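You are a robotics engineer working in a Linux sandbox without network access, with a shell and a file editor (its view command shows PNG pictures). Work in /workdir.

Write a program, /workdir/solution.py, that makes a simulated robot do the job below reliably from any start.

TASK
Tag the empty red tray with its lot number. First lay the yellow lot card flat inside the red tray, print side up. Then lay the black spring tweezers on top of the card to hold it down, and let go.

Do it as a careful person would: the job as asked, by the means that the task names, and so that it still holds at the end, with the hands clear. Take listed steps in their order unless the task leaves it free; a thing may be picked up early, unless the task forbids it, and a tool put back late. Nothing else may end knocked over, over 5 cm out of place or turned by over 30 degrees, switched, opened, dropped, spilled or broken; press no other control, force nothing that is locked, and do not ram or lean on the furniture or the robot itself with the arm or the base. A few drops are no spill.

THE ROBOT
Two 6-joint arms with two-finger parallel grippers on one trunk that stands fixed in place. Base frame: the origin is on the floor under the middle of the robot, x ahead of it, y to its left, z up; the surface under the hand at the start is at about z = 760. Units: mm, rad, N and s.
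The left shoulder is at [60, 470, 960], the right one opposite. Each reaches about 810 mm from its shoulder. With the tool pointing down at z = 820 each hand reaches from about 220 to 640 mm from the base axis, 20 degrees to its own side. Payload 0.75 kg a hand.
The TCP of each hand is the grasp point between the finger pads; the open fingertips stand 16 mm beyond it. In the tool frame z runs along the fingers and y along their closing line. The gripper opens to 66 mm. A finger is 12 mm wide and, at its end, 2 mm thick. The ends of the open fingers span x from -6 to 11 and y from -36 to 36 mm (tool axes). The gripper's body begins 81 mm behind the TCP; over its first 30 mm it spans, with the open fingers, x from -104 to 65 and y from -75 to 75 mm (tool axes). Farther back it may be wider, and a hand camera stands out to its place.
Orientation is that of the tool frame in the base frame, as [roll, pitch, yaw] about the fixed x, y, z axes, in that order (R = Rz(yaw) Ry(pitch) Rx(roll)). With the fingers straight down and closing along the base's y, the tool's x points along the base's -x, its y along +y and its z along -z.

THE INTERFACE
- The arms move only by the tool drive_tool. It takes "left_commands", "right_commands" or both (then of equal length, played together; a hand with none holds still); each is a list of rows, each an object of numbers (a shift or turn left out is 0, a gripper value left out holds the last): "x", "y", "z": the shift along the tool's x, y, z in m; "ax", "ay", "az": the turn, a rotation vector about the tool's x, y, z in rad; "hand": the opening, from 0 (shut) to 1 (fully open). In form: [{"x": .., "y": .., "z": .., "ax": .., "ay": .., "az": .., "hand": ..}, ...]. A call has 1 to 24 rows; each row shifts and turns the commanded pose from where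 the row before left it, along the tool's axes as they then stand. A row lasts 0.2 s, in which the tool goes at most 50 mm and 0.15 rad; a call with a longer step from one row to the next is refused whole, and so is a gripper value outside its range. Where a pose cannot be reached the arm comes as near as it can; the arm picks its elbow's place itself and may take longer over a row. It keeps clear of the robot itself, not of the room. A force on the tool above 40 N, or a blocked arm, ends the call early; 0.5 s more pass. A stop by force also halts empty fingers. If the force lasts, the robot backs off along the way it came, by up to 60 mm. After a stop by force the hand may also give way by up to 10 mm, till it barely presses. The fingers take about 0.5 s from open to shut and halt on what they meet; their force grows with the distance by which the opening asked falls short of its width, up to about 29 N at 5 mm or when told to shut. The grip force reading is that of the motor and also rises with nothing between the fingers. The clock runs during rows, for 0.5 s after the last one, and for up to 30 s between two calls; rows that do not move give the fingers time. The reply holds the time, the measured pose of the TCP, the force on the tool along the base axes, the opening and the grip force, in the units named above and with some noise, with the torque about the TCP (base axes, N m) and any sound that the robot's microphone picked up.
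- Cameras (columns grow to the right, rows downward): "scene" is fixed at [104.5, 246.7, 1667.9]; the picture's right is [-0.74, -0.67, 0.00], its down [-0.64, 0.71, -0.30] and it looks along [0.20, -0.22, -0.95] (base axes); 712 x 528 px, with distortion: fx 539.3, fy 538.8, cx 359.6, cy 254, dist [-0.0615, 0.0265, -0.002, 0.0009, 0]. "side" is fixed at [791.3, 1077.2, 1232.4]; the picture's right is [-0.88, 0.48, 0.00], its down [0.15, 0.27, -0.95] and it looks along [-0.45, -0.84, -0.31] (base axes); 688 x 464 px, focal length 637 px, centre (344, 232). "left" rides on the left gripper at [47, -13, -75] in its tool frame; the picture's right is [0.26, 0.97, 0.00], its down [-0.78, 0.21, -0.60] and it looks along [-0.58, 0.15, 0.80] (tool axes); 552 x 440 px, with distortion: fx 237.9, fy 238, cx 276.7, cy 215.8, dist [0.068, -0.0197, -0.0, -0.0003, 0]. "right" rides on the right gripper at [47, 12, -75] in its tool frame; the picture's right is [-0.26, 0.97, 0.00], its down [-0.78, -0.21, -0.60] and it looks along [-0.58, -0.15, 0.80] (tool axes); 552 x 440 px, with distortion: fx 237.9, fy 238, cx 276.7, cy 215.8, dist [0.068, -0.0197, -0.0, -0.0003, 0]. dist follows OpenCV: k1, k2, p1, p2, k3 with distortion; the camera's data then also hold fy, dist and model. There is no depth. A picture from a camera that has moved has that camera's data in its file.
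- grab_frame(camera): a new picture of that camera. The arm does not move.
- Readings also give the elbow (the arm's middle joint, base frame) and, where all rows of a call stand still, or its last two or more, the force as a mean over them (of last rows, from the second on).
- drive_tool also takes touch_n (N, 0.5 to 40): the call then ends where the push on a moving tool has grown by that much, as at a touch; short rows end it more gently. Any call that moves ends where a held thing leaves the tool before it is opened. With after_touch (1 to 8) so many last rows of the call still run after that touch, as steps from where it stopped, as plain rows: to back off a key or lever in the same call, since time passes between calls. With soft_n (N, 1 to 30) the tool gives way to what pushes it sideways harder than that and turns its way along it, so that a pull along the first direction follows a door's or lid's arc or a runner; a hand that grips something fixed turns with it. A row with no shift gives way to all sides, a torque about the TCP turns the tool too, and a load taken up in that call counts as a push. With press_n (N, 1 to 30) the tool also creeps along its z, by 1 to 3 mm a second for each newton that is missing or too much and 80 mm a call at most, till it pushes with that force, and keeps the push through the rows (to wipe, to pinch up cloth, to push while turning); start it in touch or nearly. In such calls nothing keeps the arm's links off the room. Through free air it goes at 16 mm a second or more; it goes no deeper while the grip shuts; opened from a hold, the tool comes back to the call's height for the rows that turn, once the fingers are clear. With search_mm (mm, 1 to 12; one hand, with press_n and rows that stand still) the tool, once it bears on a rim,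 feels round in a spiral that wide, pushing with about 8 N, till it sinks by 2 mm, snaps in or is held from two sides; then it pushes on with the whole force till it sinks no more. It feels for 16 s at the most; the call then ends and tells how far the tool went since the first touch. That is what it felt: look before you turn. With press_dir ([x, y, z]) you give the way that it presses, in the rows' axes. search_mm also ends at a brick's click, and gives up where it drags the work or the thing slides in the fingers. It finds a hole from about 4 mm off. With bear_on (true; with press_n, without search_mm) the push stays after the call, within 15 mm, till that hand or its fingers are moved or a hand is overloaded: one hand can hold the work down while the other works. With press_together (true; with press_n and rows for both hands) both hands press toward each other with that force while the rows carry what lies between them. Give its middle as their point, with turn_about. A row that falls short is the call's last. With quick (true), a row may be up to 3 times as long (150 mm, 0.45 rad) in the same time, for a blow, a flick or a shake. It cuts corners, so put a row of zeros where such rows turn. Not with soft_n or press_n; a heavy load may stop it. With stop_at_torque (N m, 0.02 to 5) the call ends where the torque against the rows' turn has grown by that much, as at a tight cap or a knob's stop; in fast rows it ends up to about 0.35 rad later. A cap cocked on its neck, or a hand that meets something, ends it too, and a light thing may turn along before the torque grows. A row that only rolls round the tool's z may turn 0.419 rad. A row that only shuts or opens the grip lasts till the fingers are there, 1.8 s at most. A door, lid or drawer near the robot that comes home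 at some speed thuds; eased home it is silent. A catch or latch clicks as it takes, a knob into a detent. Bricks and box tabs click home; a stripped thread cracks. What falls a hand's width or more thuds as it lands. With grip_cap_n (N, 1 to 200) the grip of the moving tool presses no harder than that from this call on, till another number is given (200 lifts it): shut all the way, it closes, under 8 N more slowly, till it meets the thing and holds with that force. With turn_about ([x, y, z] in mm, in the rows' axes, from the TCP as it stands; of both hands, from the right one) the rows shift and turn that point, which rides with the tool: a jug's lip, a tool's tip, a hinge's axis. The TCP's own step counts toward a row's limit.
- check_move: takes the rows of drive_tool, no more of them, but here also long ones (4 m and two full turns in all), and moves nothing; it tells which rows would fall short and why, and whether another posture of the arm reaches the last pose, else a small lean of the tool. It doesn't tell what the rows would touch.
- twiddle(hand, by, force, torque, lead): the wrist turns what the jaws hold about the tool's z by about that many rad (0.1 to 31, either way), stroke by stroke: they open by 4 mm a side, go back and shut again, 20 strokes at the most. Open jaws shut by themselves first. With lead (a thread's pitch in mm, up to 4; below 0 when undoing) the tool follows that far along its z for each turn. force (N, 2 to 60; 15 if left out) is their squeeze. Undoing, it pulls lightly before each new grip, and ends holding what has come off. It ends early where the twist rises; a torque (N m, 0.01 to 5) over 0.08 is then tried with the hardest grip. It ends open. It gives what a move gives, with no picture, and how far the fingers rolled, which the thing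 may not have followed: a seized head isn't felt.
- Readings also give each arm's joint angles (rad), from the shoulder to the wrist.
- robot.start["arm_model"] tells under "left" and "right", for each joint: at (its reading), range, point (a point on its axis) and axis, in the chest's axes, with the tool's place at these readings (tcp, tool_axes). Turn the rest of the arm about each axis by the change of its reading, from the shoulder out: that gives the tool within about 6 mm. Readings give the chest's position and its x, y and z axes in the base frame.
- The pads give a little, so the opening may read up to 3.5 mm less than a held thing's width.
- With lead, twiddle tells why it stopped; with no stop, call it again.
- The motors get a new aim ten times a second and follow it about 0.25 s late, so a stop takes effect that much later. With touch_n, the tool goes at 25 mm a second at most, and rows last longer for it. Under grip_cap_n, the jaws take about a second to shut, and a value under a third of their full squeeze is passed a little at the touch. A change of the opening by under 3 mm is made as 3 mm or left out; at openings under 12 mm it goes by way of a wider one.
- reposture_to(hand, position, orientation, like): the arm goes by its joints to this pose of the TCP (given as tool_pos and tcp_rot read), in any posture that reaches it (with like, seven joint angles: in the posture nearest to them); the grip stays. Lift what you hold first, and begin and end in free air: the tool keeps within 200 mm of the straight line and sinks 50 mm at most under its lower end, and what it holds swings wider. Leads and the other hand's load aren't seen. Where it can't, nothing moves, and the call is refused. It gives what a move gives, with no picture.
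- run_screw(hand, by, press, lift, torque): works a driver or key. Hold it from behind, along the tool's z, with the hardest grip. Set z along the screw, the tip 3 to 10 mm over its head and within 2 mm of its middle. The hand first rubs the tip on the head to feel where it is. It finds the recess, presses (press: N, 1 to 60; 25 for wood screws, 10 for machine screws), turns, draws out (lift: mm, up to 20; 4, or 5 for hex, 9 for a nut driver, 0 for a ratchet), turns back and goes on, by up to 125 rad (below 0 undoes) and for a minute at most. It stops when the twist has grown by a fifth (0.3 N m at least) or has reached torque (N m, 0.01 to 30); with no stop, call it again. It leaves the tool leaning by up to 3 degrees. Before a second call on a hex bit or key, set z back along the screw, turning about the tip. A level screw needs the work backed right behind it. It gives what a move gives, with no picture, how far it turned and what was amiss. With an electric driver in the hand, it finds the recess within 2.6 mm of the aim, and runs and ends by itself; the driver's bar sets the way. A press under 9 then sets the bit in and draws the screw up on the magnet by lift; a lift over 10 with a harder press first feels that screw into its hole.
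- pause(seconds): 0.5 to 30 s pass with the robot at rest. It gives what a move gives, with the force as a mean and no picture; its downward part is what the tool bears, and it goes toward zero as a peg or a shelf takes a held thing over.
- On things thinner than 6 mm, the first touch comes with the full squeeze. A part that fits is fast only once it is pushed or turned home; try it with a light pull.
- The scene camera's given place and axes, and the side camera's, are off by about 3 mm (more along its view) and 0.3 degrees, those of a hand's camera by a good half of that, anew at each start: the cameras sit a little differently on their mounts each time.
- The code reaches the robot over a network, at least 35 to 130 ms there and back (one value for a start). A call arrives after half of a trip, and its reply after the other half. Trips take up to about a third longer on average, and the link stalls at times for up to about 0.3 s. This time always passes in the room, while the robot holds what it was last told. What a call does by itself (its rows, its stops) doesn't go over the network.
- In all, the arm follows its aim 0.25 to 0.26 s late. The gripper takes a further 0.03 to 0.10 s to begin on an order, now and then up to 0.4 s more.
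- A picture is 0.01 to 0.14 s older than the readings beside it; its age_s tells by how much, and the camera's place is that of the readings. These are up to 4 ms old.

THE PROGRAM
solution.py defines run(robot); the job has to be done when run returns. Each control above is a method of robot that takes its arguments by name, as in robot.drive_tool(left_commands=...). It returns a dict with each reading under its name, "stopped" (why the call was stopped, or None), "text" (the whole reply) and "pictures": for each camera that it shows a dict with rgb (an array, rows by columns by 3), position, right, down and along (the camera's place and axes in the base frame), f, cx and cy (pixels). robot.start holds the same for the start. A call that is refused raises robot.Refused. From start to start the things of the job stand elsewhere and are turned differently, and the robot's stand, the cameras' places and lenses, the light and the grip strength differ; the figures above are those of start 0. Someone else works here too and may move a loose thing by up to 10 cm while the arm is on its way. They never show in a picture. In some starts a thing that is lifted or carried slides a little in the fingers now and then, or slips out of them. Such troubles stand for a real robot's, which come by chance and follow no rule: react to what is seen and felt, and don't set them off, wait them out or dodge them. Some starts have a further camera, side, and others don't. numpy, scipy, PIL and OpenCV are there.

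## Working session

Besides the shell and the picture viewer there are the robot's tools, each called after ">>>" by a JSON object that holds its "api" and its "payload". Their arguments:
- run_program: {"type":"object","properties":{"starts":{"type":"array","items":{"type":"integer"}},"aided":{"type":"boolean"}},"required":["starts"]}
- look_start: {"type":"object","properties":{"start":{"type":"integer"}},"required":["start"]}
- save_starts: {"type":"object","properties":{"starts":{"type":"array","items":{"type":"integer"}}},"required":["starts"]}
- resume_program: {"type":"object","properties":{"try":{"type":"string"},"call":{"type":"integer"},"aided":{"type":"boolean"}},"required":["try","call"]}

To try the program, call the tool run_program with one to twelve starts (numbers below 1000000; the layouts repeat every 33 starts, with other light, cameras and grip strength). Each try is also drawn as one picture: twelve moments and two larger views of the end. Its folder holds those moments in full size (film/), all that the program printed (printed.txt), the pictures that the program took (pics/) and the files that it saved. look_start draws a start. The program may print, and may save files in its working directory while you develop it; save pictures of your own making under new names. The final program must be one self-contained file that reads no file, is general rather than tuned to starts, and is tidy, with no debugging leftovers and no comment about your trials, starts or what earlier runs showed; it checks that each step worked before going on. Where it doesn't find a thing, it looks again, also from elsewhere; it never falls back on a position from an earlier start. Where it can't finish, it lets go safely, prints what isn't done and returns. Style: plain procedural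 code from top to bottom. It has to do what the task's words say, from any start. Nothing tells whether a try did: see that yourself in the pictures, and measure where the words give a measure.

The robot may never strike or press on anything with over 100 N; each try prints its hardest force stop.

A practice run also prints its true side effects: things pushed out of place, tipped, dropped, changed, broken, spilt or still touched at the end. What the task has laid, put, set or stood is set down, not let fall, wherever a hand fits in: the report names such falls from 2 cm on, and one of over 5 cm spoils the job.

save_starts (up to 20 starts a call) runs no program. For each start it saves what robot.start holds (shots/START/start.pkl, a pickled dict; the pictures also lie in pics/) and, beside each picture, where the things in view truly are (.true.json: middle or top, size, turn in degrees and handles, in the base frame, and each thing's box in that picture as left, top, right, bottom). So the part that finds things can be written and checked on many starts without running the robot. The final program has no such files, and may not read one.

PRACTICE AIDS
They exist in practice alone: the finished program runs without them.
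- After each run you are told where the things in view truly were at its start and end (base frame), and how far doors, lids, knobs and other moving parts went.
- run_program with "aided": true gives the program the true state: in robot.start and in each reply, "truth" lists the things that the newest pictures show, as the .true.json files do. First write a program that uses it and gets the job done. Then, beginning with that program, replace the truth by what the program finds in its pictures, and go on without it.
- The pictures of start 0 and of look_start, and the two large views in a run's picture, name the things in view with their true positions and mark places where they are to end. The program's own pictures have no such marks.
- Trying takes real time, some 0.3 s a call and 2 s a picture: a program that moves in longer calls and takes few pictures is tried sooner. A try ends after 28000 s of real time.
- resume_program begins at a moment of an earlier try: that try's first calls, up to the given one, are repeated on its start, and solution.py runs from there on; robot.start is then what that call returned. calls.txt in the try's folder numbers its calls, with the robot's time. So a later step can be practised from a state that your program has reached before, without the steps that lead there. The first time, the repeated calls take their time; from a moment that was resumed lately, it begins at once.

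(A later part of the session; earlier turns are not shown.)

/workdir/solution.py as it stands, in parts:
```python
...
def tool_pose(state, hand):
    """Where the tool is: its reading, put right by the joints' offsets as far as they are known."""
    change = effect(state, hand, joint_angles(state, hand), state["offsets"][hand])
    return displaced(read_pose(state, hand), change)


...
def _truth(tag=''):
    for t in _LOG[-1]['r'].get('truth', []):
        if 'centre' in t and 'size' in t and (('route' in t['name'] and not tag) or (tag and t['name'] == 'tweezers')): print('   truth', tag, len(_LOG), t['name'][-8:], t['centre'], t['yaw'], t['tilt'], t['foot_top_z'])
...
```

```bash
cd /workdir && head -c 29000 parts/40_job.py
```

```text
# ------------------------------------------------------- surveying the bench

def other_views(state):
    """A new scene picture, then views from the hands, which are parked again after each."""
    yield look(state, "scene")
    for hand, y in (("left", 300.0), ("left", 80.0), ("right", -150.0)):
        follow(state, hand, [(np.array([330.0, y, 1040.0]), from_above(0.0, -0.25))], 40.0, FULL_OPENING)
        view = look(state, hand)
        park(state, hand)
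        yield view


def search(state, overview, finder, name):
    """What the finder makes of the overview, or else of other views; and the view that showed it."""
    for views in ([overview], other_views(state)):
        for view in views:
            found = finder(view)
            if found:
                return found, view
    raise Setback(name + " cannot be found")


def facing(pose, way):
    """The same pose of a symmetric thing, with its x axis more or less along `way`."""
    return pose if pose[1][:, 0] @ way > 0 else (pose[0], pose[1] @ about_z(np.pi))


def level_card(view, card, points, z):
    """The card's pose if it lay level at this height, and how well that fits."""
    ray = card[0] - view["place"]
    guess = view["place"] + ray * (z - view["place"][2]) / ray[2], about_z(heading(card[1][:, 0]))
    return fit(view, points, CARD_SHAPE, guess, [20, 20, 0, 0, 0, 0.2], 4.0)[:2]


def room_in_tray(tray, points):
    """How far the points keep from the tray's walls, at the least."""
    local = (points - tray[0]) @ tray[1]
    return float((TRAY[:2] / 2 - TRAY_WALL - np.abs(local[:, :2])).min())


def survey(state):
    """Find the tray and the card, and tell what the card lies on."""
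    for hand in HANDS:
        park(state, hand)
    overview = look(state, "scene")
    tray, _ = search(state, overview, find_tray, "the red tray")
    found, view = search(state, overview, find_card, "the yellow card")
    scene = {"view": overview, "tray": tray, "card": found[0], "on": None}
    card, share = level_card(view, *found, TRAY_FLOOR)
    print("survey tray", tray[0], round(np.degrees(heading(tray[1][:, 0]))), "card", found[0][0], "room %.1f share %.2f" % (room_in_tray(tray, placed(card, CARD_SHAPE)), share))  #DEV
    if room_in_tray(tray, placed(card, CARD_SHAPE)) > 0:
        return dict(scene, card=card, on="tray")
    card, _ = level_card(view, *found, BOX_TOP)
    box = find_box(view, card)
    if box is not None and (np.abs(relative(box, card)[0][:2]) < BOX[:2] / 2).all():
        box = facing(box, box[0] - shoulder(state, "left"))
        return dict(scene, card=facing(card, box[1][:, 0]), box=box, on="box")
    return scene


def sight(state, hand, view, points, shape, guess, play, limit):
    """Learn from a hand's picture of a known thing how the hand stands to it.
    Returns the thing's pose, or None where the picture shows it more than `limit` off."""
    before = guess[0] - tool_pose(state, hand)[0]
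    pose, share, change = fit(view, points, shape, guess, [2.5, 2.5, 0, 0, 0, 0.012], 1.5 * limit, play)
    state["offsets"][hand] += change
    off = np.linalg.norm(pose[0] - tool_pose(state, hand)[0] - before)
    print("  sight", hand, len(points), "share %.2f off %.1f" % (share, off), "thing", pose[0] - guess[0], "offsets", np.degrees(state["offsets"][hand]))  #DEV
    if share < 0.6 or off > limit:
        state["offsets"][hand] -= change
        return None
    return pose


def sight_card(state, hand, card, play, limit, hidden="robot"):
    view = look(state, hand)
    points = card_outline(view, card, 2.5 * limit, view[hidden])
    pose = sight(state, hand, view, points, CARD_SHAPE, card, play, limit)
    if pose is None:
        raise Setback("the card is no longer where it was")
    return pose


def check_card_unmoved(state, card):
    view = look(state, "scene")
    points = card_outline(view, card, 60, view["robot"])
    pose, share, _ = fit(view, points, CARD_SHAPE, card, [30, 30, 0, 0, 0, 0.2], 20.0)
    print("  unmoved?", pose[0] - card[0], share)  #DEV
    if share > 0.6 and np.linalg.norm(pose[0] - card[0]) > 6:
        raise Setback("the card has been moved")


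# ------------------------------------------------------------ sliding the card

def overhang(box, card):
    """How far the middle of the card's near end stands out over the box's near end."""
    end = card[0] - card[1][:, 0] * CARD[0] / 2
    return float((box[0] - end) @ box[1][:, 0] - BOX[0] / 2)


def tip_depth(rotation, opening):
    """How far the lowest corner of the fingertips lies below the TCP."""
    corners = np.array([[x, y * (opening / 2 + 2), TIP] for x in (-6, 11) for y in (-1, 1)])
    return float(-(corners @ rotation[2]).min())


def slide_card(state, card, goal, hand):
    """Press two fingertips on the card and slide it to the goal."""
    spread = 40.0
    state["offsets"][hand] = np.zeros(6)
    for pitch in np.radians([14, 28]):
        rotation = from_above(heading(-card[1][:, 0]), pitch)
        spot = placed(card, np.array([15.0, 0.0, 2.0])) - rotation @ np.array([2.5, 0.0, TIP])
        grip = relative(card, (np.r_[spot[:2], card[0][2] + 2 + tip_depth(rotation, spread)], rotation))
        if within_reach(state, hand, [raised(attached(card, grip), 70), raised(attached(goal, grip), 40)]):
            break
    follow(state, hand, [raised(attached(card, grip), 70)], 40.0, spread)
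    card = sight_card(state, hand, card, 1.0, 30)
    follow(state, hand, [raised(attached(card, grip), 30)], 15.0)
    card = sight_card(state, hand, card, 0.4, 10)
    press = touch_down(state, hand, attached(card, grip))[0] + 4.0
    beyond = 5.0 * (goal[0] - card[0]) / max(10.0, np.linalg.norm(goal[0] - card[0]))
    follow(state, hand, [raised(attached(card, grip), -press),
                         raised(attached((goal[0] + beyond, goal[1]), grip), -press)], 8.0)
    print("  slid", tool_pose(state, hand)[0] - attached(goal, grip)[0], state["reading"][hand + "_wrist_force"])  #DEV
    follow(state, hand, [raised(tool_pose(state, hand), 40)], 10.0)


# ------------------------------------------------------------- moving the card

GRASP_SLOPE = np.radians(33)
CARD_GAP = 36.0
CARD_BITE = np.array([2.0, 7.0, 2.0])       # where the card's edge is to lie between the open fingers
# The way down into the tray: the fingertips' height over its floor, the fingers' slope
# in degrees, how far they have drawn back, and their opening.
LAYING = [(70, 36, 0, 0), (50, 37, 0, 0), (36, 42, 0, 0), (25, 50, 0, 0), (17, 58, 0, 14), (12, 67, 6, 20)]


def card_grasp(card, skew, back=0.0):
    """The left hand's pose for the card's near end. A skewed hand takes it nearer to its corner."""
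    rotation = from_side("left", heading(card[1][:, 0]) + skew, GRASP_SLOPE)
    edge = placed(card, np.array([-CARD[0] / 2, -45.0 * skew, 1.0]))
    return edge - rotation @ (CARD_BITE + [0, 0, back]), rotation


def grasp_skew(state, card):
    for skew in np.radians([0, 10, -10, 20, -20, 30, -30]):
        if within_reach(state, "left", [raised(card_grasp(card, skew, 70), 35), card_grasp(card, skew),
                                       raised(card_grasp(card, skew, -12), 95)]):
            return skew
    return None


def take_card(state, card, skew):
    """Pinch the overhanging end and lift it, turning the card about its far end.
    Returns the card's pose in the tool frame."""
    state["offsets"]["left"] = np.zeros(6)
    follow(state, "left", [raised(card_grasp(card, skew, 70), 35)], 38.0, CARD_GAP, grip_cap_n=200)
    card = sight_card(state, "left", card, 1.0, 32)
    settle(state, "left", card_grasp(card, skew, 28), 2.5)
    check_card_unmoved(state, card)
    card = sight_card(state, "left", card, 0.5, 10)
    settle(state, "left", card_grasp(card, skew), 1.5, 8.0)
    card = sight_card(state, "left", card, 0.3, 6)
    grasp = card_grasp(card, skew)
    correct(state, "left", grasp[0], 2.0)
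    print("  at card: edge", relative(tool_pose(state, "left"), (placed(card, np.array([-CARD[0] / 2, -45.0 * skew, 1.0])), card[1]))[0])  #DEV
    set_opening(state, "left", 0.0)
    if not holding(state):
        put_card_back(state, [grasp])
        raise Setback("the fingers have missed the card")
    ahead = level_dir(heading(grasp[1][:, 2]))
    pinch = grasp[0] + grasp[1] @ CARD_BITE
    length = ((placed(card, CARD_SHAPE) - pinch) @ ahead).max()
    arc = [(grasp[0] + length * (UP * np.sin(angle) + ahead * 0.5 * (1 - np.cos(angle))), grasp[1])
           for angle in np.linspace(0, GRASP_SLOPE, 5)]
    arc.append(raised(arc[-1], 18))
    state["put back"] = lambda: put_card_back(state, arc)
    follow(state, "left", arc[1:], 12.0)
    tipped = turn(np.cross(UP, ahead) * GRASP_SLOPE)
    return CARD_BITE * [1, 0, 1] + grasp[1].T @ tipped @ (card[0] - pinch), grasp[1].T @ tipped @ card[1]


def put_card_back(state, arc):
    """Go back along the arc on which the card was lifted, let go and draw the fingers off it."""
    pose = tool_pose(state, "left")
    if np.linalg.norm(pose[0][:2] - arc[-1][0][:2]) > 25:
        follow(state, "left", [raised(pose, max(0.0, arc[-1][0][2] - pose[0][2])), arc[-1]])
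    lower = [step for step in arc[:0:-1] if step[0][2] < tool_pose(state, "left")[0][2] + 3]
    follow(state, "left", lower + arc[:1], 10.0)
    set_opening(state, "left", CARD_GAP, grip_cap_n=200)
    state["put back"] = None
    follow(state, "left", [(arc[0][0] - 45 * level_dir(heading(arc[0][1][:, 2])) + 8 * UP, arc[0][1])], 10.0)


def card_in_hand(state, view, held):
    """The held card's pose in the tool frame, as the scene camera sees it if it can."""
    if not holding(state):
        raise Setback("the card has slipped from the hand")
    tool = tool_pose(state, "left")
    card = attached(tool, held)
    pinch = (tool[0] + tool[1] @ [0, 0, TIP], card[1])
    middle = relative(pinch, card)[0]
    pose, share, _ = fit(view, card_outline(view, card, 20, view["robot"]), CARD_SHAPE + middle, pinch,
                         [5, 5, 1, 0.03, 0.1, 0.2], 10.0)
    print("  held", relative(tool, (placed(pose, middle), pose[1]))[0], np.degrees(turn_vector(card[1].T @ pose[1])), "share %.2f" % share)  #DEV
    return relative(tool, (placed(pose, middle), pose[1])) if share > 0.6 else held


def laying_way(tray, held, azimuth):
    """The hand's poses over the tray and down into it, for a card pointing along `azimuth`."""
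    ahead, side = level_dir(azimuth), from_side("left", azimuth, 0.0)[:, 0]
    local = placed(held, CARD_SHAPE) - [0, 0, TIP]
    corners = np.outer(local[:, 2], ahead) + np.outer(local[:, 0], side)
    tips = np.r_[tray[0][:2], TRAY_FLOOR] - corners.mean(0)
    while room_in_tray(tray, tips + ahead + corners) > 17:
        tips = tips + ahead
    length = local[:, 2].max()
    hover = (length * np.sin(np.radians(LAYING[0][1])) + TRAY[2] + 22, LAYING[0][1], 0, 0)
    way = []
    for height, slope, back, _ in [hover] + LAYING:
        rotation = from_side("left", azimuth, np.radians(slope))
        lean = min(height / length, np.sin(np.radians(slope)))
        forth = 0.5 * length * (1 - np.sqrt(1 - lean ** 2)) - back
        way.append((tips + UP * height + ahead * forth - TIP * rotation[:, 2], rotation))
    return way


def laying_azimuth(state, tray, held):
    """A way to point the card: along the tray's sides if the arm reaches so, and turned little."""
    now = heading(tool_pose(state, "left")[1][:, 2])
    square = now + wrap(heading(tray[1][:, 0]) - now, np.pi / 2)
    for azimuth in ([square] if square > now - 0.3 else []) + list(now + np.radians(np.arange(0, 61, 10))):
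        way = laying_way(tray, held, azimuth)
        if within_reach(state, "left", way + [raised(way[-1], 60)]):
            return azimuth
    raise Setback("the tray is out of reach")


def lay_card(state, tray, held):
    """Carry the card over the tray, set its far end on the floor and let the near end down."""
    azimuth = laying_azimuth(state, tray, held)
    hover = laying_way(tray, held, azimuth)[0]
    start = tool_pose(state, "left")
    follow(state, "left", [(np.r_[hover[0][:2], max(hover[0][2], start[0][2])], hover[1]), hover], 25.0)
    view = look(state, "scene")
    held = card_in_hand(state, view, held)
    tray, share, _ = fit(view, tray_outline(view, tray, 80), TRAY_SHAPE, tray, [40, 40, 0, 0, 0, 0.3], 25.0)
    if share < 0.5:
        raise Setback("the tray is no longer where it was")
    way = laying_way(tray, held, azimuth)
    print("lay", round(np.degrees(azimuth)), tray[0], "share %.2f" % share)  #DEV
    settle(state, "left", way[1], 3.0, 14.0)
    for pose, (_, _, _, opening) in zip(way[2:], LAYING[1:]):
        if opening:
            state["put back"] = None
        follow(state, "left", [pose], 6.0, opening, grip_cap_n=8)
        print("  laying", tool_pose(state, "left")[0] - pose[0], state["reading"]["left_width"], state["reading"]["left_gripper_force"], state["reading"]["left_wrist_force"])  #DEV
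        _truth()  #DEV
    follow(state, "left", [raised(way[-1], 60)], 15.0, grip_cap_n=200)


def move_card(state, scene):
    if scene["on"] != "box":
        raise Setback("the card lies where it cannot be taken")
    box, card = scene["box"], scene["card"]
    skew = grasp_skew(state, card)
    askew = abs(wrap(heading(card[1][:, 0]) - heading(box[1][:, 0])))
    print("card: overhang %.1f askew %.1f skew" % (overhang(box, card), np.degrees(askew)), skew)  #DEV
    if skew is None or overhang(box, card) - 38 * np.sin(askew) < 10:
        nearer = -8.0 * np.sign(box[1][0, 1])
        goal = placed(box, np.array([(CARD[0] - BOX[0]) / 2 - 24, nearer, BOX[2]])), box[1]
        slide_card(state, card, goal, "right")
        return
    lay_card(state, scene["tray"], take_card(state, card, skew))


# --------------------------------------------------------- moving the tweezers

# Flat tweezers are held where the sprung leg stands high, so that it lies deep between the fingers;
# tweezers on their side are held where they balance. The other places serve beside a wall.
HOLDS = {False: (0.0, -15.0, -35.0), True: (-10.0, 14.0, -35.0)}
TWEEZERS_GAP = {False: 21.0, True: 28.0}
CAMERA_POINTS = np.array([[68.0, y, -72.0] for y in (-35, -13, 10)])


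def tweezers_grip(hold, gap, yaw, pitch, roll):
    """The hand's pose in the tweezers' frame, with the fingertips on the ground on both sides of them."""
    rotation = from_above(yaw, pitch, roll)
    spot = np.array([hold, 0.0, 0.0]) - rotation @ np.array([2.5, 0.0, TIP])
    return np.r_[spot[:2], tip_depth(rotation, gap)], rotation


def free_room(view, tray, pose):
    """For each pixel, how many mm it is from anything on the bench but the tray and the tweezers."""
    known = within(view, pose, slab(np.array([150.0, 26.0]), 0, 20), 2) | within(view, tray, TRAY_SHAPE, 3)
    clutter = ndimage.binary_opening(~view["teal"] & ~known)
    scale = np.linalg.norm(pose[0] - view["place"]) / view["matrix"][0, 0]
    return (ndimage.distance_transform_edt(~clutter) - ndimage.distance_transform_edt(clutter)) * scale


def clearance(view, room, tray, grasp, gap):
    """How far the hand keeps from the tray's walls and from other things, taken as 52 mm high."""
    points = placed(grasp, np.vstack([finger_shape(gap, -1), finger_shape(gap, 1), CAMERA_POINTS]))
    ground = np.c_[points[:, :2], np.full(len(points), BENCH_Z)]
    heights = points[:, 2] - BENCH_Z
    others = np.max([sample(view, room, points, 50.0), sample(view, room, ground, 50.0), heights - 52], 0)
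    outside = (np.abs((points - tray[0]) @ tray[1])[:, :2] - TRAY[:2] / 2).max(1)
    if room_in_tray(tray, placed(grasp, UP * TIP)[None]) > -TRAY_WALL / 2:
        outside = -TRAY_WALL - outside
    return float(min(others.min(), np.maximum(outside, heights - TRAY[2] - 2).min()))


def ways_to_reach(state, pose, holds, gap, clear_at):
    """The grips at which the left hand reaches the tweezers, best first: those with room about them,
    upright ones, and those that have not failed yet."""
    outward = heading(pose[0] - shoulder(state, "left")) - heading(pose[1][:, 0])
    plans = []
    for (rank, hold), yaw, pitch, roll in product(enumerate(holds), (0.0, np.pi), np.radians([0, 14, 27]),
                                                  np.radians([0, 10, -10, 18, -18, 26, -26, 33, -33])):
        way = (hold, gap, yaw, pitch, roll)
        clear = clear_at(attached(pose, tweezers_grip(*way)), gap)
        cost = (2 * max(0.0, 5 - clear) + 7 * rank + 12 * abs(roll) + 8 * pitch + 0.5 * abs(wrap(yaw - outward))
                + 3 * state["failed ways"].count(way))
        if clear > 0:
            plans.append({"cost": cost, "way": way, "grip": tweezers_grip(*way), "hold": hold, "gap": gap, "roll": roll})
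    for plan in sorted(plans, key=lambda plan: plan["cost"]):
        grasp = attached(pose, plan["grip"])
        if within_reach(state, "left", [lookout(grasp, 110), grasp]):
            print("way %.1f clear %.1f gap %d hold %d" % (plan["cost"], clear_at(grasp, gap), gap, plan["hold"]), np.degrees(plan["way"][2:]))  #DEV
            yield plan


def tweezers_rest(state, card, pose, grip):
    """How the tweezers are to lie on the card, in its frame, for the least turn that the arm can make; or None."""
    rests = [(abs(wrap(heading(card[1][:, 0]) + way + slant - heading(pose[1][:, 0]))) + 6 * abs(slant), way + slant)
             for way in (0.0, np.pi) for slant in (0.0, 0.35, -0.35)]
    for _, yaw in sorted(rests):
        rest = 2.0 * UP, about_z(yaw)
        release = attached(attached(card, rest), grip)
        if within_reach(state, "left", [raised(attached(pose, grip), 120), raised(release, 120), release]):
            return rest
    return None


def plan_pinch(state, card, tweezers, clear_at):
    """How to pinch the tweezers and lay them on the card; or None."""
    pose, on_side = tweezers["pose"], tweezers["on_side"]
    for plan in ways_to_reach(state, pose, HOLDS[on_side], TWEEZERS_GAP[on_side], clear_at):
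        rest = tweezers_rest(state, card, pose, plan["grip"])
        if rest is not None:
            return dict(plan, rest=rest)
    return None


def way_into_the_open(tweezers, plan, clear_at):
    """The shortest sideways shift that gives an upright hand room at the tweezers; or None."""
    pose, gap = tweezers["pose"], TWEEZERS_GAP[tweezers["on_side"]]
    upright = tweezers_grip(plan["hold"], gap, 0.0, 0.0, 0.0)
    best = (5.0, None)
    for shift in np.outer([20, -20, 30, -30, 40, -40], pose[1][:, 1]):
        way = [(pose[0] + part * shift, pose[1]) for part in (0.3, 0.6, 1.0)]
        gain = min(14.0, clear_at(attached(way[-1], upright), gap))
        if gain > best[0] and min(clear_at(attached(step, plan["grip"]), plan["gap"]) for step in way) > 0:
            best = (gain, shift)
    print("drag", best)  #DEV
    return best[1]


def lookout(grasp, back):
    """A pose so far behind the grasp from which the hand's camera sees the whole of the tweezers."""
    return moved(grasp, np.array([0.15 * back, 0.0, -back, 0.0, 0.0, 0.0]))


def spot_tweezers(state, tweezers, grip):
    """The tweezers as the hand's camera shows them from above the grip, or else from nearer or farther."""
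    middle, axis = tweezers["pose"][0], tweezers["pose"][1][:, 0]
    for back in (110.0, 80.0, 150.0):
        pose = lookout(attached(tweezers["pose"], grip), back)
        if not within_reach(state, "left", [pose]):
            continue
        follow(state, "left", [pose], 40.0, 50.0, grip_cap_n=200)
        for seen in find_tweezers(look(state, "left"), middle, (45, 45), middle[2], 0.08):
            if abs(seen["pose"][1][:, 0] @ axis) > 0.93:
                print("  tweezers found", back, relative(tweezers["pose"], seen["pose"])[0], seen["pose"][1][:, 0] @ axis, seen["on_side"], "lean %.2f" % seen["lean"])  #DEV
                return seen
    state["mistaken"].append(middle)
    raise Setback("the tweezers are not where they seemed to be")


def approach_tweezers(state, tweezers, plan):
    """Come down to just above the tweezers, looking on the way.
    Returns the hand's pose for the grip, and how high they lie there if they lean on something."""
    grip, axis = plan["grip"], tweezers["pose"][1][:, 0]
    state["failed ways"].append(plan["way"])
    tweezers = spot_tweezers(state, tweezers, grip)
    for height in (62.0, 26.0):
        settle(state, "left", raised(attached(facing(tweezers["pose"], axis), grip), height), 3.0, 15.0,
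               max(plan["gap"], 14.0))
        view = look(state, "left")
        seen = match_tweezers(view, narrow_things(view, tweezers["pose"][0])[0], tweezers)
        print("  tweezers seen", relative(tweezers["pose"], seen["pose"])[0], "likeness %.2f lean %.2f" % (seen["likeness"], seen["lean"]))  #DEV
        if seen["likeness"] < 0.5 or abs(relative(tweezers["pose"], seen["pose"])[0][1]) > 10:
            raise Setback("the tweezers are no longer where they were")
        tweezers = seen
    state["failed ways"].pop()
    rise = np.sin(tweezers["lean"]) * np.sign(tweezers["pose"][1][:, 0] @ axis)
    return attached(facing(tweezers["pose"], axis), grip), TWEEZERS_HALF * abs(rise) + plan["hold"] * rise


def pinch_tweezers(state, tweezers, plan):
    """Shut the fingers on the tweezers, lightly if the hand leans: a hard squeeze would twist them over.
    Returns the hand's pose for the grip."""
    grasp, height = approach_tweezers(state, tweezers, plan)
    if height > 12:
        settle(state, "left", raised(grasp, height - 6), 2.0, 8.0)
    else:
        rest_on(state, "left", grasp)
    set_opening(state, "left", 0.0, grip_cap_n=8 if plan["roll"] else 200)
    print("tweezers width", state["reading"]["left_width"], tool_pose(state, "left")[0] - grasp[0])  #DEV
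    _truth("taken")  #DEV
    return grasp


def release_tweezers(state, gap):
    set_opening(state, "left", gap + 3)
    state["put back"] = None
    follow(state, "left", [raised(tool_pose(state, "left"), 25), raised(tool_pose(state, "left"), 80)], 15.0)


def drag_tweezers(state, tweezers, plan, shift):
    """Draw the tweezers aside: between the fingers, or under them where there is no room for that."""
    if plan["gap"]:
        start = pinch_tweezers(state, tweezers, plan)
        start = np.r_[start[0][:2], tool_pose(state, "left")[0][2] + 2.0], start[1]
    else:
        start, height = approach_tweezers(state, tweezers, plan)
        settle(state, "left", raised(start, height + 20), 1.5, 8.0, 0.0)
        start = raised(start, height + 4 - touch_down(state, "left", raised(start, height + 4))[0])
    _truth("pressed")  #DEV
    state["drags"] += 1
    follow(state, "left", [start, (start[0] + shift, start[1])], 6.0)
    _truth("dragged")  #DEV
    release_tweezers(state, plan["gap"])


def carry_height(plan):
    """High enough to clear the tray's rim even if the tweezers swing down in the fingers."""
    return TRAY[2] + TWEEZERS_HALF + abs(plan["hold"]) + 8


def set_tweezers_down(state, release, plan):
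    """Come down from above until the tweezers or the fingertips touch, let go and lift the hand."""
    pose = tool_pose(state, "left")
    if np.linalg.norm(pose[0][:2] - release[0][:2]) > 25:
        above = raised(release, carry_height(plan))
        follow(state, "left", [raised(pose, max(0.0, above[0][2] - pose[0][2])), above])
    settle(state, "left", raised(release, 20), 5.0, 15.0)
    rest_on(state, "left", release)
    _truth("set")  #DEV
    if not holding(state):
        raise Setback("the tweezers have slipped from the hand")
    release_tweezers(state, plan["gap"])


def lay_tweezers(state, card, tweezers, plan):
    """Pinch the tweezers, carry them over the tray's rim and set them down on the card."""
    grasp = pinch_tweezers(state, tweezers, plan)
    state["put back"] = lambda: set_tweezers_down(state, grasp, plan)
    follow(state, "left", [raised(grasp, carry_height(plan))], 15.0)
    if not holding(state):
        raise Setback("the tweezers are not in the hand")
    above = raised(attached(attached(card, plan["rest"]), plan["grip"]), carry_height(plan) - 4)
    _drop(state, above)  #DEV
    follow(state, "left", [above])
    _truth("carried")  #DEV
    if not holding(state):
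        raise Setback("the tweezers have slipped from the hand")
    card = sight_card(state, "left", card, 0.5, 22, "grey")
    set_tweezers_down(state, attached(attached(card, plan["rest"]), plan["grip"]), plan)
    state["laid"] = True
    _again(state)  #DEV


def tweezers_on_card(view, card):
    return any((np.abs(relative(card, tweezers["pose"])[0][:2]) < CARD / 2 - (35, 12)).all()
               and abs(tweezers["lean"]) < 0.15 and tweezers["likeness"] > 0.68
               for tweezers in find_tweezers(view, card[0], (70, 70), TRAY_FLOOR + 2))


def loose_tweezers(state, view, tray):
    """The likeliest tweezers on the bench or in the tray, or None.
    A place counts for less each time that the hand has found none there."""
    def trust(tweezers):
        misses = sum(np.linalg.norm(tweezers["pose"][0][:2] - place[:2]) < 25 for place in state["mistaken"])
        return tweezers["likeness"] - 0.1 * misses

    tweezers = max(find_tweezers(view, np.array([450.0, 0.0, 0.0]), (195, 560), BENCH_Z), key=trust, default=None)
    if tweezers is None or trust(tweezers) < 0.65:
        return None
    middle, rotation = tweezers["pose"]
    z = TRAY_FLOOR + 1 if room_in_tray(tray, middle[None]) > 0 else BENCH_Z
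    ray = middle - view["place"]
    return dict(tweezers, pose=(view["place"] + ray * (z - view["place"][2]) / ray[2], rotation))


def move_tweezers(state, scene):
    """Lay the tweezers on the card; first draw them into the open if an upright hand has no room."""
    tray = scene["tray"]
    state["laid"] = False
    tweezers, view = search(state, scene["view"], lambda view: loose_tweezers(state, view, tray), "the tweezers")
    clear_at = partial(clearance, view, free_room(view, tray, tweezers["pose"]), tray)
    pinch = plan_pinch(state, scene["card"], tweezers, clear_at)
    plan = pinch or next(ways_to_reach(state, tweezers["pose"], (-22.0, 0.0), 0.0, clear_at), None)
    if plan is None:
        raise Setback("the hand cannot get at the tweezers")
    cramped = not pinch or (pinch["roll"] and state["drags"] < 4 and abs(tweezers["lean"]) < 0.15)
    shift = way_into_the_open(tweezers, plan, clear_at) if cramped else None
    print("tweezers", tweezers["pose"][0], tweezers["on_side"], "lean %.2f like %.2f" % (tweezers["lean"], tweezers["likeness"]), "cramped", bool(cramped))  #DEV
    if shift is not None:
        drag_tweezers(state, tweezers, plan, shift)
    elif pinch:
        lay_tweezers(state, scene["card"], tweezers, pinch)
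    else:
        raise Setback("the tweezers cannot be drawn into the open")


# --------------------------------------------------------------------- the job

def let_go(state):
    """Set down whatever may still be in the left hand."""
    if state["put back"] and holding(state):
        state["put back"]()
    elif state["reading"]["left_width"] < 15:
        set_opening(state, "left", 28.0, grip_cap_n=200)
    state["put back"] = None


def feel_empty_grip(state):
    set_opening(state, "left", 0.0, grip_cap_n=200)
    state["empty grip"] = state["reading"]["left_gripper_force"]
    print("empty grip", state["empty grip"], state["reading"]["left_width"])  #DEV


def run(robot):
    state = new_state(robot)
    missing = "the card is not in the tray, and the tweezers are not on it"
    for _ in range(14):
        try:
            let_go(state)
            scene = survey(state)
            if state["empty grip"] is None:
                feel_empty_grip(state)
            if scene["on"] != "tray":
                move_card(state, scene)
            elif not (state["laid"] and tweezers_on_card(scene["view"], scene["card"])):
                missing = "the tweezers have not been laid on the card"
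                move_tweezers(state, scene)
            else:
                print("The card lies in the tray and the tweezers lie on it.")
                return
        except Setback as setback:
            print("Setback:", setback)
    try:
        let_go(state)
        for hand in HANDS:
            park(state, hand)
    except Setback as setback:
        print("Setback:", setback)
    print("Not done: %s." % missing)
```

```bash
cd /workdir && tail -c +29001 parts/40_job.py; cat dev.py
```

```text
# ---- development wrapper
import pickle as _pk, traceback as _tb
np.set_printoptions(precision=2, suppress=True, linewidth=170)
_LOG = []
import builtins as _bi
_OUT = open('trace.txt', 'w')
def print(*a, **k):
    _bi.print('[%d]' % len(_LOG), *a, file=_OUT, flush=True)
    if str(a[0]).startswith(('Setback', 'Not', 'The')): _bi.print(' '.join(map(str, a))[:100])
class _Rob:
    def __init__(s, r): s._r = r; s.start = r.start; s.Refused = r.Refused; s.last = r.start
    def __getattr__(s, n):
        f = getattr(s._r, n)
        def call(*a, **k):
            out = f(*a, **k)
            if 'left_tool_pos' in out: s.last = out
            _LOG.append(dict(call=n, args=k, r={x: y for x, y in out.items()}, last={x: y for x, y in s.last.items() if x not in ('text', 'pictures', 'truth')}))
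            if n == 'drive_tool':
                snd = [l for l in out['text'].split('\n') if 'sound' in l or 'heard' in l]
                if snd: print('  SOUND', out['clock'], snd)
            return out
        return call
def _truth(tag=''):
    for t in _LOG[-1]['r'].get('truth', []):
        if 'centre' in t and 'size' in t and (('route' in t['name'] and not tag) or (tag and t['name'] == 'tweezers')): print('   truth', tag, len(_LOG), t['name'][-8:], t['centre'], t['yaw'], t['tilt'], t['foot_top_z'])
_DROPS = [0]
def _drop(state, end):
    if _DROPS[0] <= 0: return
    _DROPS[0] -= 1
    rng = np.random.default_rng()
    a = tool_pose(state, "left")
    if np.linalg.norm(a[0] - end[0]) < 90: end = (end[0] + np.r_[rng.uniform(-40, 40), 170, 0], end[1])
    p = displaced(a, difference(a, end) * rng.uniform(0.15, 1.0))
    p = raised(moved(p, np.r_[0, 0, 0, rng.choice([0, 0.6, -0.6, 0.8]), rng.uniform(-0.15, 0.15), 0]), 10)
    if not within_reach(state, "left", [p]): p = (p[0], a[1])
    follow(state, "left", [p]); set_opening(state, "left", 30.0); set_opening(state, "left", 30.0)
    _truth("dropped")
    state["put back"] = None; state["drags"] = 0
    raise Setback("test drop")
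_AGAIN = [0]
def _again(state):
    if _AGAIN[0] > 0: _AGAIN[0] -= 1; state["laid"] = False
_run = run
def run(robot):
    print('start keys', 'arm_model' in robot.start)
    try: _run(_Rob(robot))
    finally: _pk.dump(dict(start=robot.start, log=_LOG), open('log.pkl', 'wb'))
```

```bash
cd /workdir; cat build.sh; wc -l solution.py parts/*; cat parts/10_head.py parts/20_motion.py
```

```text
cd /workdir; cat parts/[1-9]0_*.py dev.py > solution.py; python3 -c "import ast;ast.parse(open('solution.py').read())" && python3 -m pyflakes solution.py 2>/dev/null
  1323 solution.py
   113 parts/10_head.py
   226 parts/20_motion.py
   364 parts/30_vision.py
   572 parts/40_job.py
  2598 total
"""Lay the yellow lot card in the red tray, then lay the tweezers on the card.

Lengths are in mm, angles in rad, places in the base frame. A pose is a pair
(position, rotation matrix).
"""
from functools import partial
from itertools import product

import cv2
import numpy as np
from scipy import ndimage, optimize

HANDS = ("left", "right")
UP = np.array([0.0, 0.0, 1.0])
FINGERS_DOWN = np.diag([-1.0, 1.0, -1.0])
FULL_OPENING = 66.0
TIP = 16.0                      # the fingertips stand this far beyond the TCP

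BENCH_Z = 760.0
CARD = np.array([127.0, 76.0])
BOX = np.array([215.0, 122.0, 66.0])
TRAY = np.array([210.0, 200.0, 40.0])
TRAY_WALL = 4.0
TWEEZERS_HALF = 61.0            # half their length
BOX_TOP = BENCH_Z + BOX[2]
TRAY_FLOOR = BENCH_Z + TRAY_WALL

JOINTS = [0, 1, 3, 4, 5, 6]     # the readings that belong to real joints
# How far each joint's aim must lead it to move it down (row 0) or up (row 1):
# over a long way, and at the least to start a small correction.
LEAD = np.array([[-3, -27, -11, -5, -5, -4], [3, 13, 8, 5, 3, 4]]) / 1000.0
LEAST_LEAD = np.array([[-1, -24, -6], [1, 10, 2]]) / 1000.0
OFFSET_SPREAD = np.radians([0.7, 0.7, 0.7, 2.2, 1.2, 1.6])     # how far the joints' readings may err
LEAST_ELBOW = 0.72              # a straighter arm cannot tell forces from friction
LEAST_WRIST = 0.12              # a straighter wrist has to spin to turn the tool
PARKING = {"left": (260.0, 600.0, 1050.0), "right": (260.0, -600.0, 1050.0)}


class Setback(Exception):
    """A step did not work; the job goes on from a fresh look."""


# ------------------------------------------------------------------ geometry

def turn(vector):
    return cv2.Rodrigues(np.asarray(vector, float).reshape(3, 1))[0]


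def turn_vector(rotation):
    return cv2.Rodrigues(np.ascontiguousarray(rotation))[0].ravel()


def about_z(angle):
    return turn([0.0, 0.0, angle])


def heading(vector):
    return float(np.arctan2(vector[1], vector[0]))


def level_dir(angle):
    return np.array([np.cos(angle), np.sin(angle), 0.0])


def wrap(angle, period=2 * np.pi):
    return (angle + period / 2) % period - period / 2


def difference(start, end):
    """Shift and turn, along the base axes, that take one pose to another."""
    return np.r_[end[0] - start[0], turn_vector(end[1] @ start[1].T)]


def displaced(pose, change):
    return pose[0] + change[:3], turn(change[3:]) @ pose[1]


def moved(pose, change):
    """The pose shifted along and turned about its own axes."""
    return pose[0] + pose[1] @ change[:3], pose[1] @ turn(change[3:6])


def relative(frame, pose):
    return frame[1].T @ (pose[0] - frame[0]), frame[1].T @ pose[1]


def attached(frame, pose):
    return frame[0] + frame[1] @ pose[0], frame[1] @ pose[1]


def raised(pose, height):
    return pose[0] + UP * height, pose[1]


def between(start, end, step, step_turn=0.1):
    change = difference(start, end)
    count = max(1, int(np.ceil(max(np.linalg.norm(change[:3]) / step,
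                                   np.linalg.norm(change[3:]) / step_turn))))
    return [displaced(start, change * k / count) for k in range(1, count + 1)]


def from_above(yaw, pitch=0.0, roll=0.0):
    """Fingers down and closing across `yaw`; `pitch` points them ahead along it."""
    return about_z(yaw) @ turn([roll, 0, 0]) @ turn([0, -pitch, 0]) @ FINGERS_DOWN


def from_side(hand, azimuth, slope):
    """Fingers one above the other, pointing along `azimuth` and `slope` downward.

    The hand is rolled so that its camera is on the upper side."""
    side = 1.0 if hand == "left" else -1.0
    return from_above(azimuth + side * np.pi / 2, roll=side * (slope - np.pi / 2))


# ---------------------------------------------------------------- arm motion

def new_state(robot):
    state = {
        "robot": robot,
        "reading": robot.start,
        "offsets": {hand: np.zeros(6) for hand in HANDS},     # what the joints' readings are off by
        "empty grip": None,     # the left hand's grip force when shut on nothing
        "put back": None,       # how to set down what the left hand holds
        "mistaken": [],         # places where the tweezers seemed to be, but were not
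        "failed ways": [],      # grips with which the hand did not get down to the tweezers
        "drags": 0,             # how often the tweezers have been drawn aside
        "laid": False,          # whether the tweezers have been set down on the card
    }
    state["aim"] = {hand: read_pose(state, hand) for hand in HANDS}
    return state


def read_pose(state, hand):
    roll, pitch, yaw = state["reading"][hand + "_tcp_rot"]
    rotation = about_z(yaw) @ turn([0, pitch, 0]) @ turn([roll, 0, 0])
    return np.array(state["reading"][hand + "_tool_pos"], float), rotation


def tool_pose(state, hand):
    """Where the tool is: its reading, put right by the joints' offsets as far as they are known."""
    change = effect(state, hand, joint_angles(state, hand), state["offsets"][hand])
    return displaced(read_pose(state, hand), change)


def joint_angles(state, hand):
    return np.array(state["reading"][hand + "_joint angles"], float)[JOINTS]


def arm_model(state, hand, key):
    return np.array(state["robot"].start["arm_model"][hand][key], float)


def shoulder(state, hand):
    return arm_model(state, hand, "point")[1] + state["robot"].start["chest position"]


def forward(state, hand, angles):
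    """The tool's pose at these joint angles, and its Jacobian."""
    axes = arm_model(state, hand, "axis")[JOINTS]
    points = arm_model(state, hand, "point")[JOINTS]
    changes = angles - arm_model(state, hand, "at")[JOINTS]
    rotation, shift = np.eye(3), np.array(state["robot"].start["chest position"], float)
    for k in range(6):
        own = turn(axes[k] * changes[k])
        pivot = shift + rotation @ points[k]
        axes[k] = rotation @ axes[k]
        rotation = rotation @ own
        shift = pivot - rotation @ points[k]
        points[k] = pivot
    position = shift + rotation @ arm_model(state, hand, "tcp")
    jacobian = np.vstack([np.cross(axes, position - points).T, axes.T])
    return (position, rotation @ arm_model(state, hand, "tool_axes").T), jacobian


def effect(state, hand, angles, change):
    """How the tool moves when the joints change by so much."""
    return difference(forward(state, hand, angles)[0], forward(state, hand, angles + change)[0])


def inverse(state, hand, pose, angles):
    """Joint angles near `angles` that give the pose; None if it is out of reach."""
    limits = arm_model(state, hand, "range")[JOINTS]
    for _ in range(25):
        reached, jacobian = forward(state, hand, angles)
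        error = difference(reached, pose)
        if np.linalg.norm(error[:3]) < 0.02 and np.linalg.norm(error[3:]) < 5e-4:
            return angles
        step = np.linalg.lstsq(jacobian, error, rcond=1e-7)[0]
        step *= min(1.0, 0.4 / (np.abs(step).max() + 1e-9))
        angles = np.clip(angles + step, limits[:, 0] + 0.08, limits[:, 1] - 0.08)
    return None


def route(state, hand, targets, step, step_turn=0.1):
    """Poses on straight lines from the tool through the targets, and the joint angles
    at each of them; the angles are None if one is out of reach."""
    poses = [tool_pose(state, hand)]
    for target in targets:
        poses += between(poses[-1], target, step, step_turn)
    angles = [joint_angles(state, hand) + state["offsets"][hand]]
    for pose in poses:
        angles.append(inverse(state, hand, pose, angles[-1]))
        if angles[-1] is None:
            return poses, None
    return poses, np.array(angles[1:])


def within_reach(state, hand, targets):
    angles = route(state, hand, targets, 80.0, 0.3)[1]
    return angles is not None and angles[1:, 2].min() > LEAST_ELBOW and angles[1:, 4].min() > LEAST_WRIST


def drive(state, hand, aims, opening=None, **options):
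    """Send the tool's aim through these poses. Returns why it stopped early, or None."""
    poses = [state["aim"][hand]]
    for aim in aims:
        poses += between(poses[-1], aim, 48.0, 0.145)
    openings = np.broadcast_to(opening, len(aims))
    rows = []
    for count, (before, after) in enumerate(zip(poses, poses[1:])):
        change = difference(before, after)
        values = np.r_[before[1].T @ change[:3] / 1000.0, before[1].T @ change[3:]]
        rows.append(dict(zip(("x", "y", "z", "ax", "ay", "az"), map(float, values))))
        if opening is not None:
            rows[-1]["hand"] = float(openings[min(count, len(aims) - 1)] / FULL_OPENING)
    for first in range(0, len(rows), 24):
        try:
            reply = state["robot"].drive_tool(**{hand + "_commands": rows[first:first + 24]}, **options)
        except state["robot"].Refused as refusal:
            raise Setback("a move was refused: %s" % refusal)
        state["reading"] = reply
        if reply["stopped"] or "out of reach" in reply["text"]:
            state["aim"][hand] = read_pose(state, hand)
            print("STOP", reply["stopped"], [k for k in reply if "out of" in k])  #DEV
            return reply["stopped"] or "out of reach"
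    state["aim"][hand] = poses[-1]
    return None


def lag(state, hand):
    """How far each joint is behind its aim."""
    jacobian = forward(state, hand, joint_angles(state, hand))[1]
    return np.linalg.lstsq(jacobian, difference(read_pose(state, hand), state["aim"][hand]), rcond=None)[0]


def follow(state, hand, targets, step=25.0, opening=None, **options):
    """Move along straight lines through the targets, with each joint's aim leading it
    by what its friction holds back."""
    poses, angles = route(state, hand, targets, step)
    if angles is None:
        raise Setback("a pose is out of reach")
    lead = np.clip(lag(state, hand), *LEAD)
    aims = []
    for count, change in enumerate(np.diff(angles, axis=0), 1):
        lead = np.clip(lead + 12 * change, *LEAD)
        for k in (0, 1) if count == 1 else (count,):
            aims.append(displaced(poses[k], effect(state, hand, angles[k], lead - state["offsets"][hand])))
    stopped = drive(state, hand, aims + aims[-1:], opening, **options)
    if stopped:
        raise Setback("the %s arm was stopped: %s" % (hand, stopped))


def correct(state, hand, position, tolerance):
    """Nudge the three big joints until the TCP is at `position`, or comes no nearer."""
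    nearest, vain = np.inf, 0
    for _ in range(6):
        missing = position - tool_pose(state, hand)[0]
        distance = np.linalg.norm(missing)
        print("   correct", position, -missing, state["reading"][hand + "_wrist_force"])  #DEV
        vain = vain + 1 if distance > nearest - 0.3 else 0
        nearest = min(nearest, distance)
        if distance < tolerance or distance > 12 or vain == 2:
            return
        jacobian = forward(state, hand, joint_angles(state, hand))[1][:, :3]
        change = np.linalg.solve(jacobian[:3], missing)
        behind = lag(state, hand)[:3]
        lead = np.where(change > 0, np.maximum(behind, LEAST_LEAD[1]), np.minimum(behind, LEAST_LEAD[0]))
        wanted = np.abs(change) * np.linalg.norm(jacobian[:3], axis=0) > tolerance / 2
        push = np.where(wanted, lead - behind + 0.85 * change, 0.0)
        drive(state, hand, [displaced(state["aim"][hand], jacobian @ push)] * 2)


def settle(state, hand, target, tolerance=2.0, step=20.0, opening=None):
    follow(state, hand, [target], step, opening)
    correct(state, hand, target[0], tolerance)
    if np.linalg.norm(tool_pose(state, hand)[0] - target[0]) > tolerance + 6:
        raise Setback("the %s hand did not get to its place" % hand)


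def upward_force(state, hand):
    return state["reading"][hand + "_wrist_force"][2]


def touch_down(state, hand, target):
    """Lower the hand in small steps until it presses lightly on what lies at about `target`.
    Returns how far under the target it is then aimed, and the force that it read in free air."""
    follow(state, hand, [raised(target, 6.0)], 8.0)
    free = min(upward_force(state, hand), 9.0)
    for depth in np.arange(2.0, 21.0, 3.0):
        if upward_force(state, hand) > 16.0:
            return depth - 3.0, free
        follow(state, hand, [raised(target, -depth)], 4.0)
        print("  touch", depth, tool_pose(state, hand)[0] - target[0], free, state["reading"][hand + "_wrist_force"])  #DEV
        if upward_force(state, hand) > free + 3.5:
            return depth, free
    raise Setback("the %s hand met nothing on its way down" % hand)


def rest_on(state, hand, target):
    """Touch down, then ease off until the fingertips barely press and can slide freely."""
    _, free = touch_down(state, hand, target)
    for _ in range(4):
        if upward_force(state, hand) > free + 2.0:
            drive(state, hand, [raised(state["aim"][hand], 2.5)] * 2)
            print("  ease", tool_pose(state, hand)[0] - target[0], state["reading"][hand + "_wrist_force"])  #DEV


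def set_opening(state, hand, opening, **options):
    """Open or shut the fingers; once more if a force cut that short."""
    if drive(state, hand, [state["aim"][hand]] * 2, opening, **options):
        drive(state, hand, [state["aim"][hand]] * 2, opening, **options)


def holding(state):
    """Whether the left hand, shut with its full force, has something between its fingers."""
    reading = state["reading"]
    return reading["left_gripper_force"] > 1.15 * state["empty grip"] or 0.7 < reading["left_width"] < 15


def park(state, hand):
    """Lift the hand clear and take it out to its side, where it hides nothing."""
    pose = tool_pose(state, hand)
    place = np.array(PARKING[hand])
    if np.linalg.norm(pose[0] - place) < 30:
        return
    inward = (shoulder(state, hand) - pose[0]) * [1, 1, 0]
    height = max(0.0, BENCH_Z + 150 - pose[0][2])
    clear = (pose[0] + UP * height + 0.1 * height * inward / np.linalg.norm(inward), pose[1])
    follow(state, hand, [clear, (place, FINGERS_DOWN)], 42.0)
```

```bash
cd /workdir && cp -r parts parts_v5 && python3 - <<'E'
p='parts/40_job.py'
s=open(p).read()
s=s.replace('''        start = np.r_[start[0][:2], tool_pose(state, "left")[0][2] + 2.0], start[1]
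    else:''','''        start = np.r_[start[0][:2], tool_pose(state, "left")[0][2] + 2.0], start[1]
        state["drags"] += 1
    else:''')
s=s.replace('''    _truth("pressed")  #DEV
    state["drags"] += 1
''','''    _truth("pressed")  #DEV
''')
s=s.replace('state["drags"] < 4','state["drags"] < 3')
open(p,'w').write(s)
E
sh build.sh; tail -5 solution.py; cat rep.py
```

```text
_run = run
def run(robot):
    print('start keys', 'arm_model' in robot.start)
    try: _run(_Rob(robot))
    finally: _pk.dump(dict(start=robot.start, log=_LOG), open('log.pkl', 'wb'))
import sys,glob,pickle,numpy as np,re
# compact report of a batch of runs
for d in sorted(glob.glob(f'runs/{int(sys.argv[1]):03d}_start*'),key=lambda x:int(x.split('start')[1])):
    t=open(d+'/trace.txt').read().split('\n')
    ev=[re.sub(r'\(the read.*','',l)[:110] for l in t if re.search('Setback|STOP|SOUND|Not done',l)]
    pat=sys.argv[2] if len(sys.argv)>2 else None
    print(d.split('/')[1],'|'.join(ev))
    if pat:
        for l in t:
            if re.search(pat,l): print('    ',l[:150])
```

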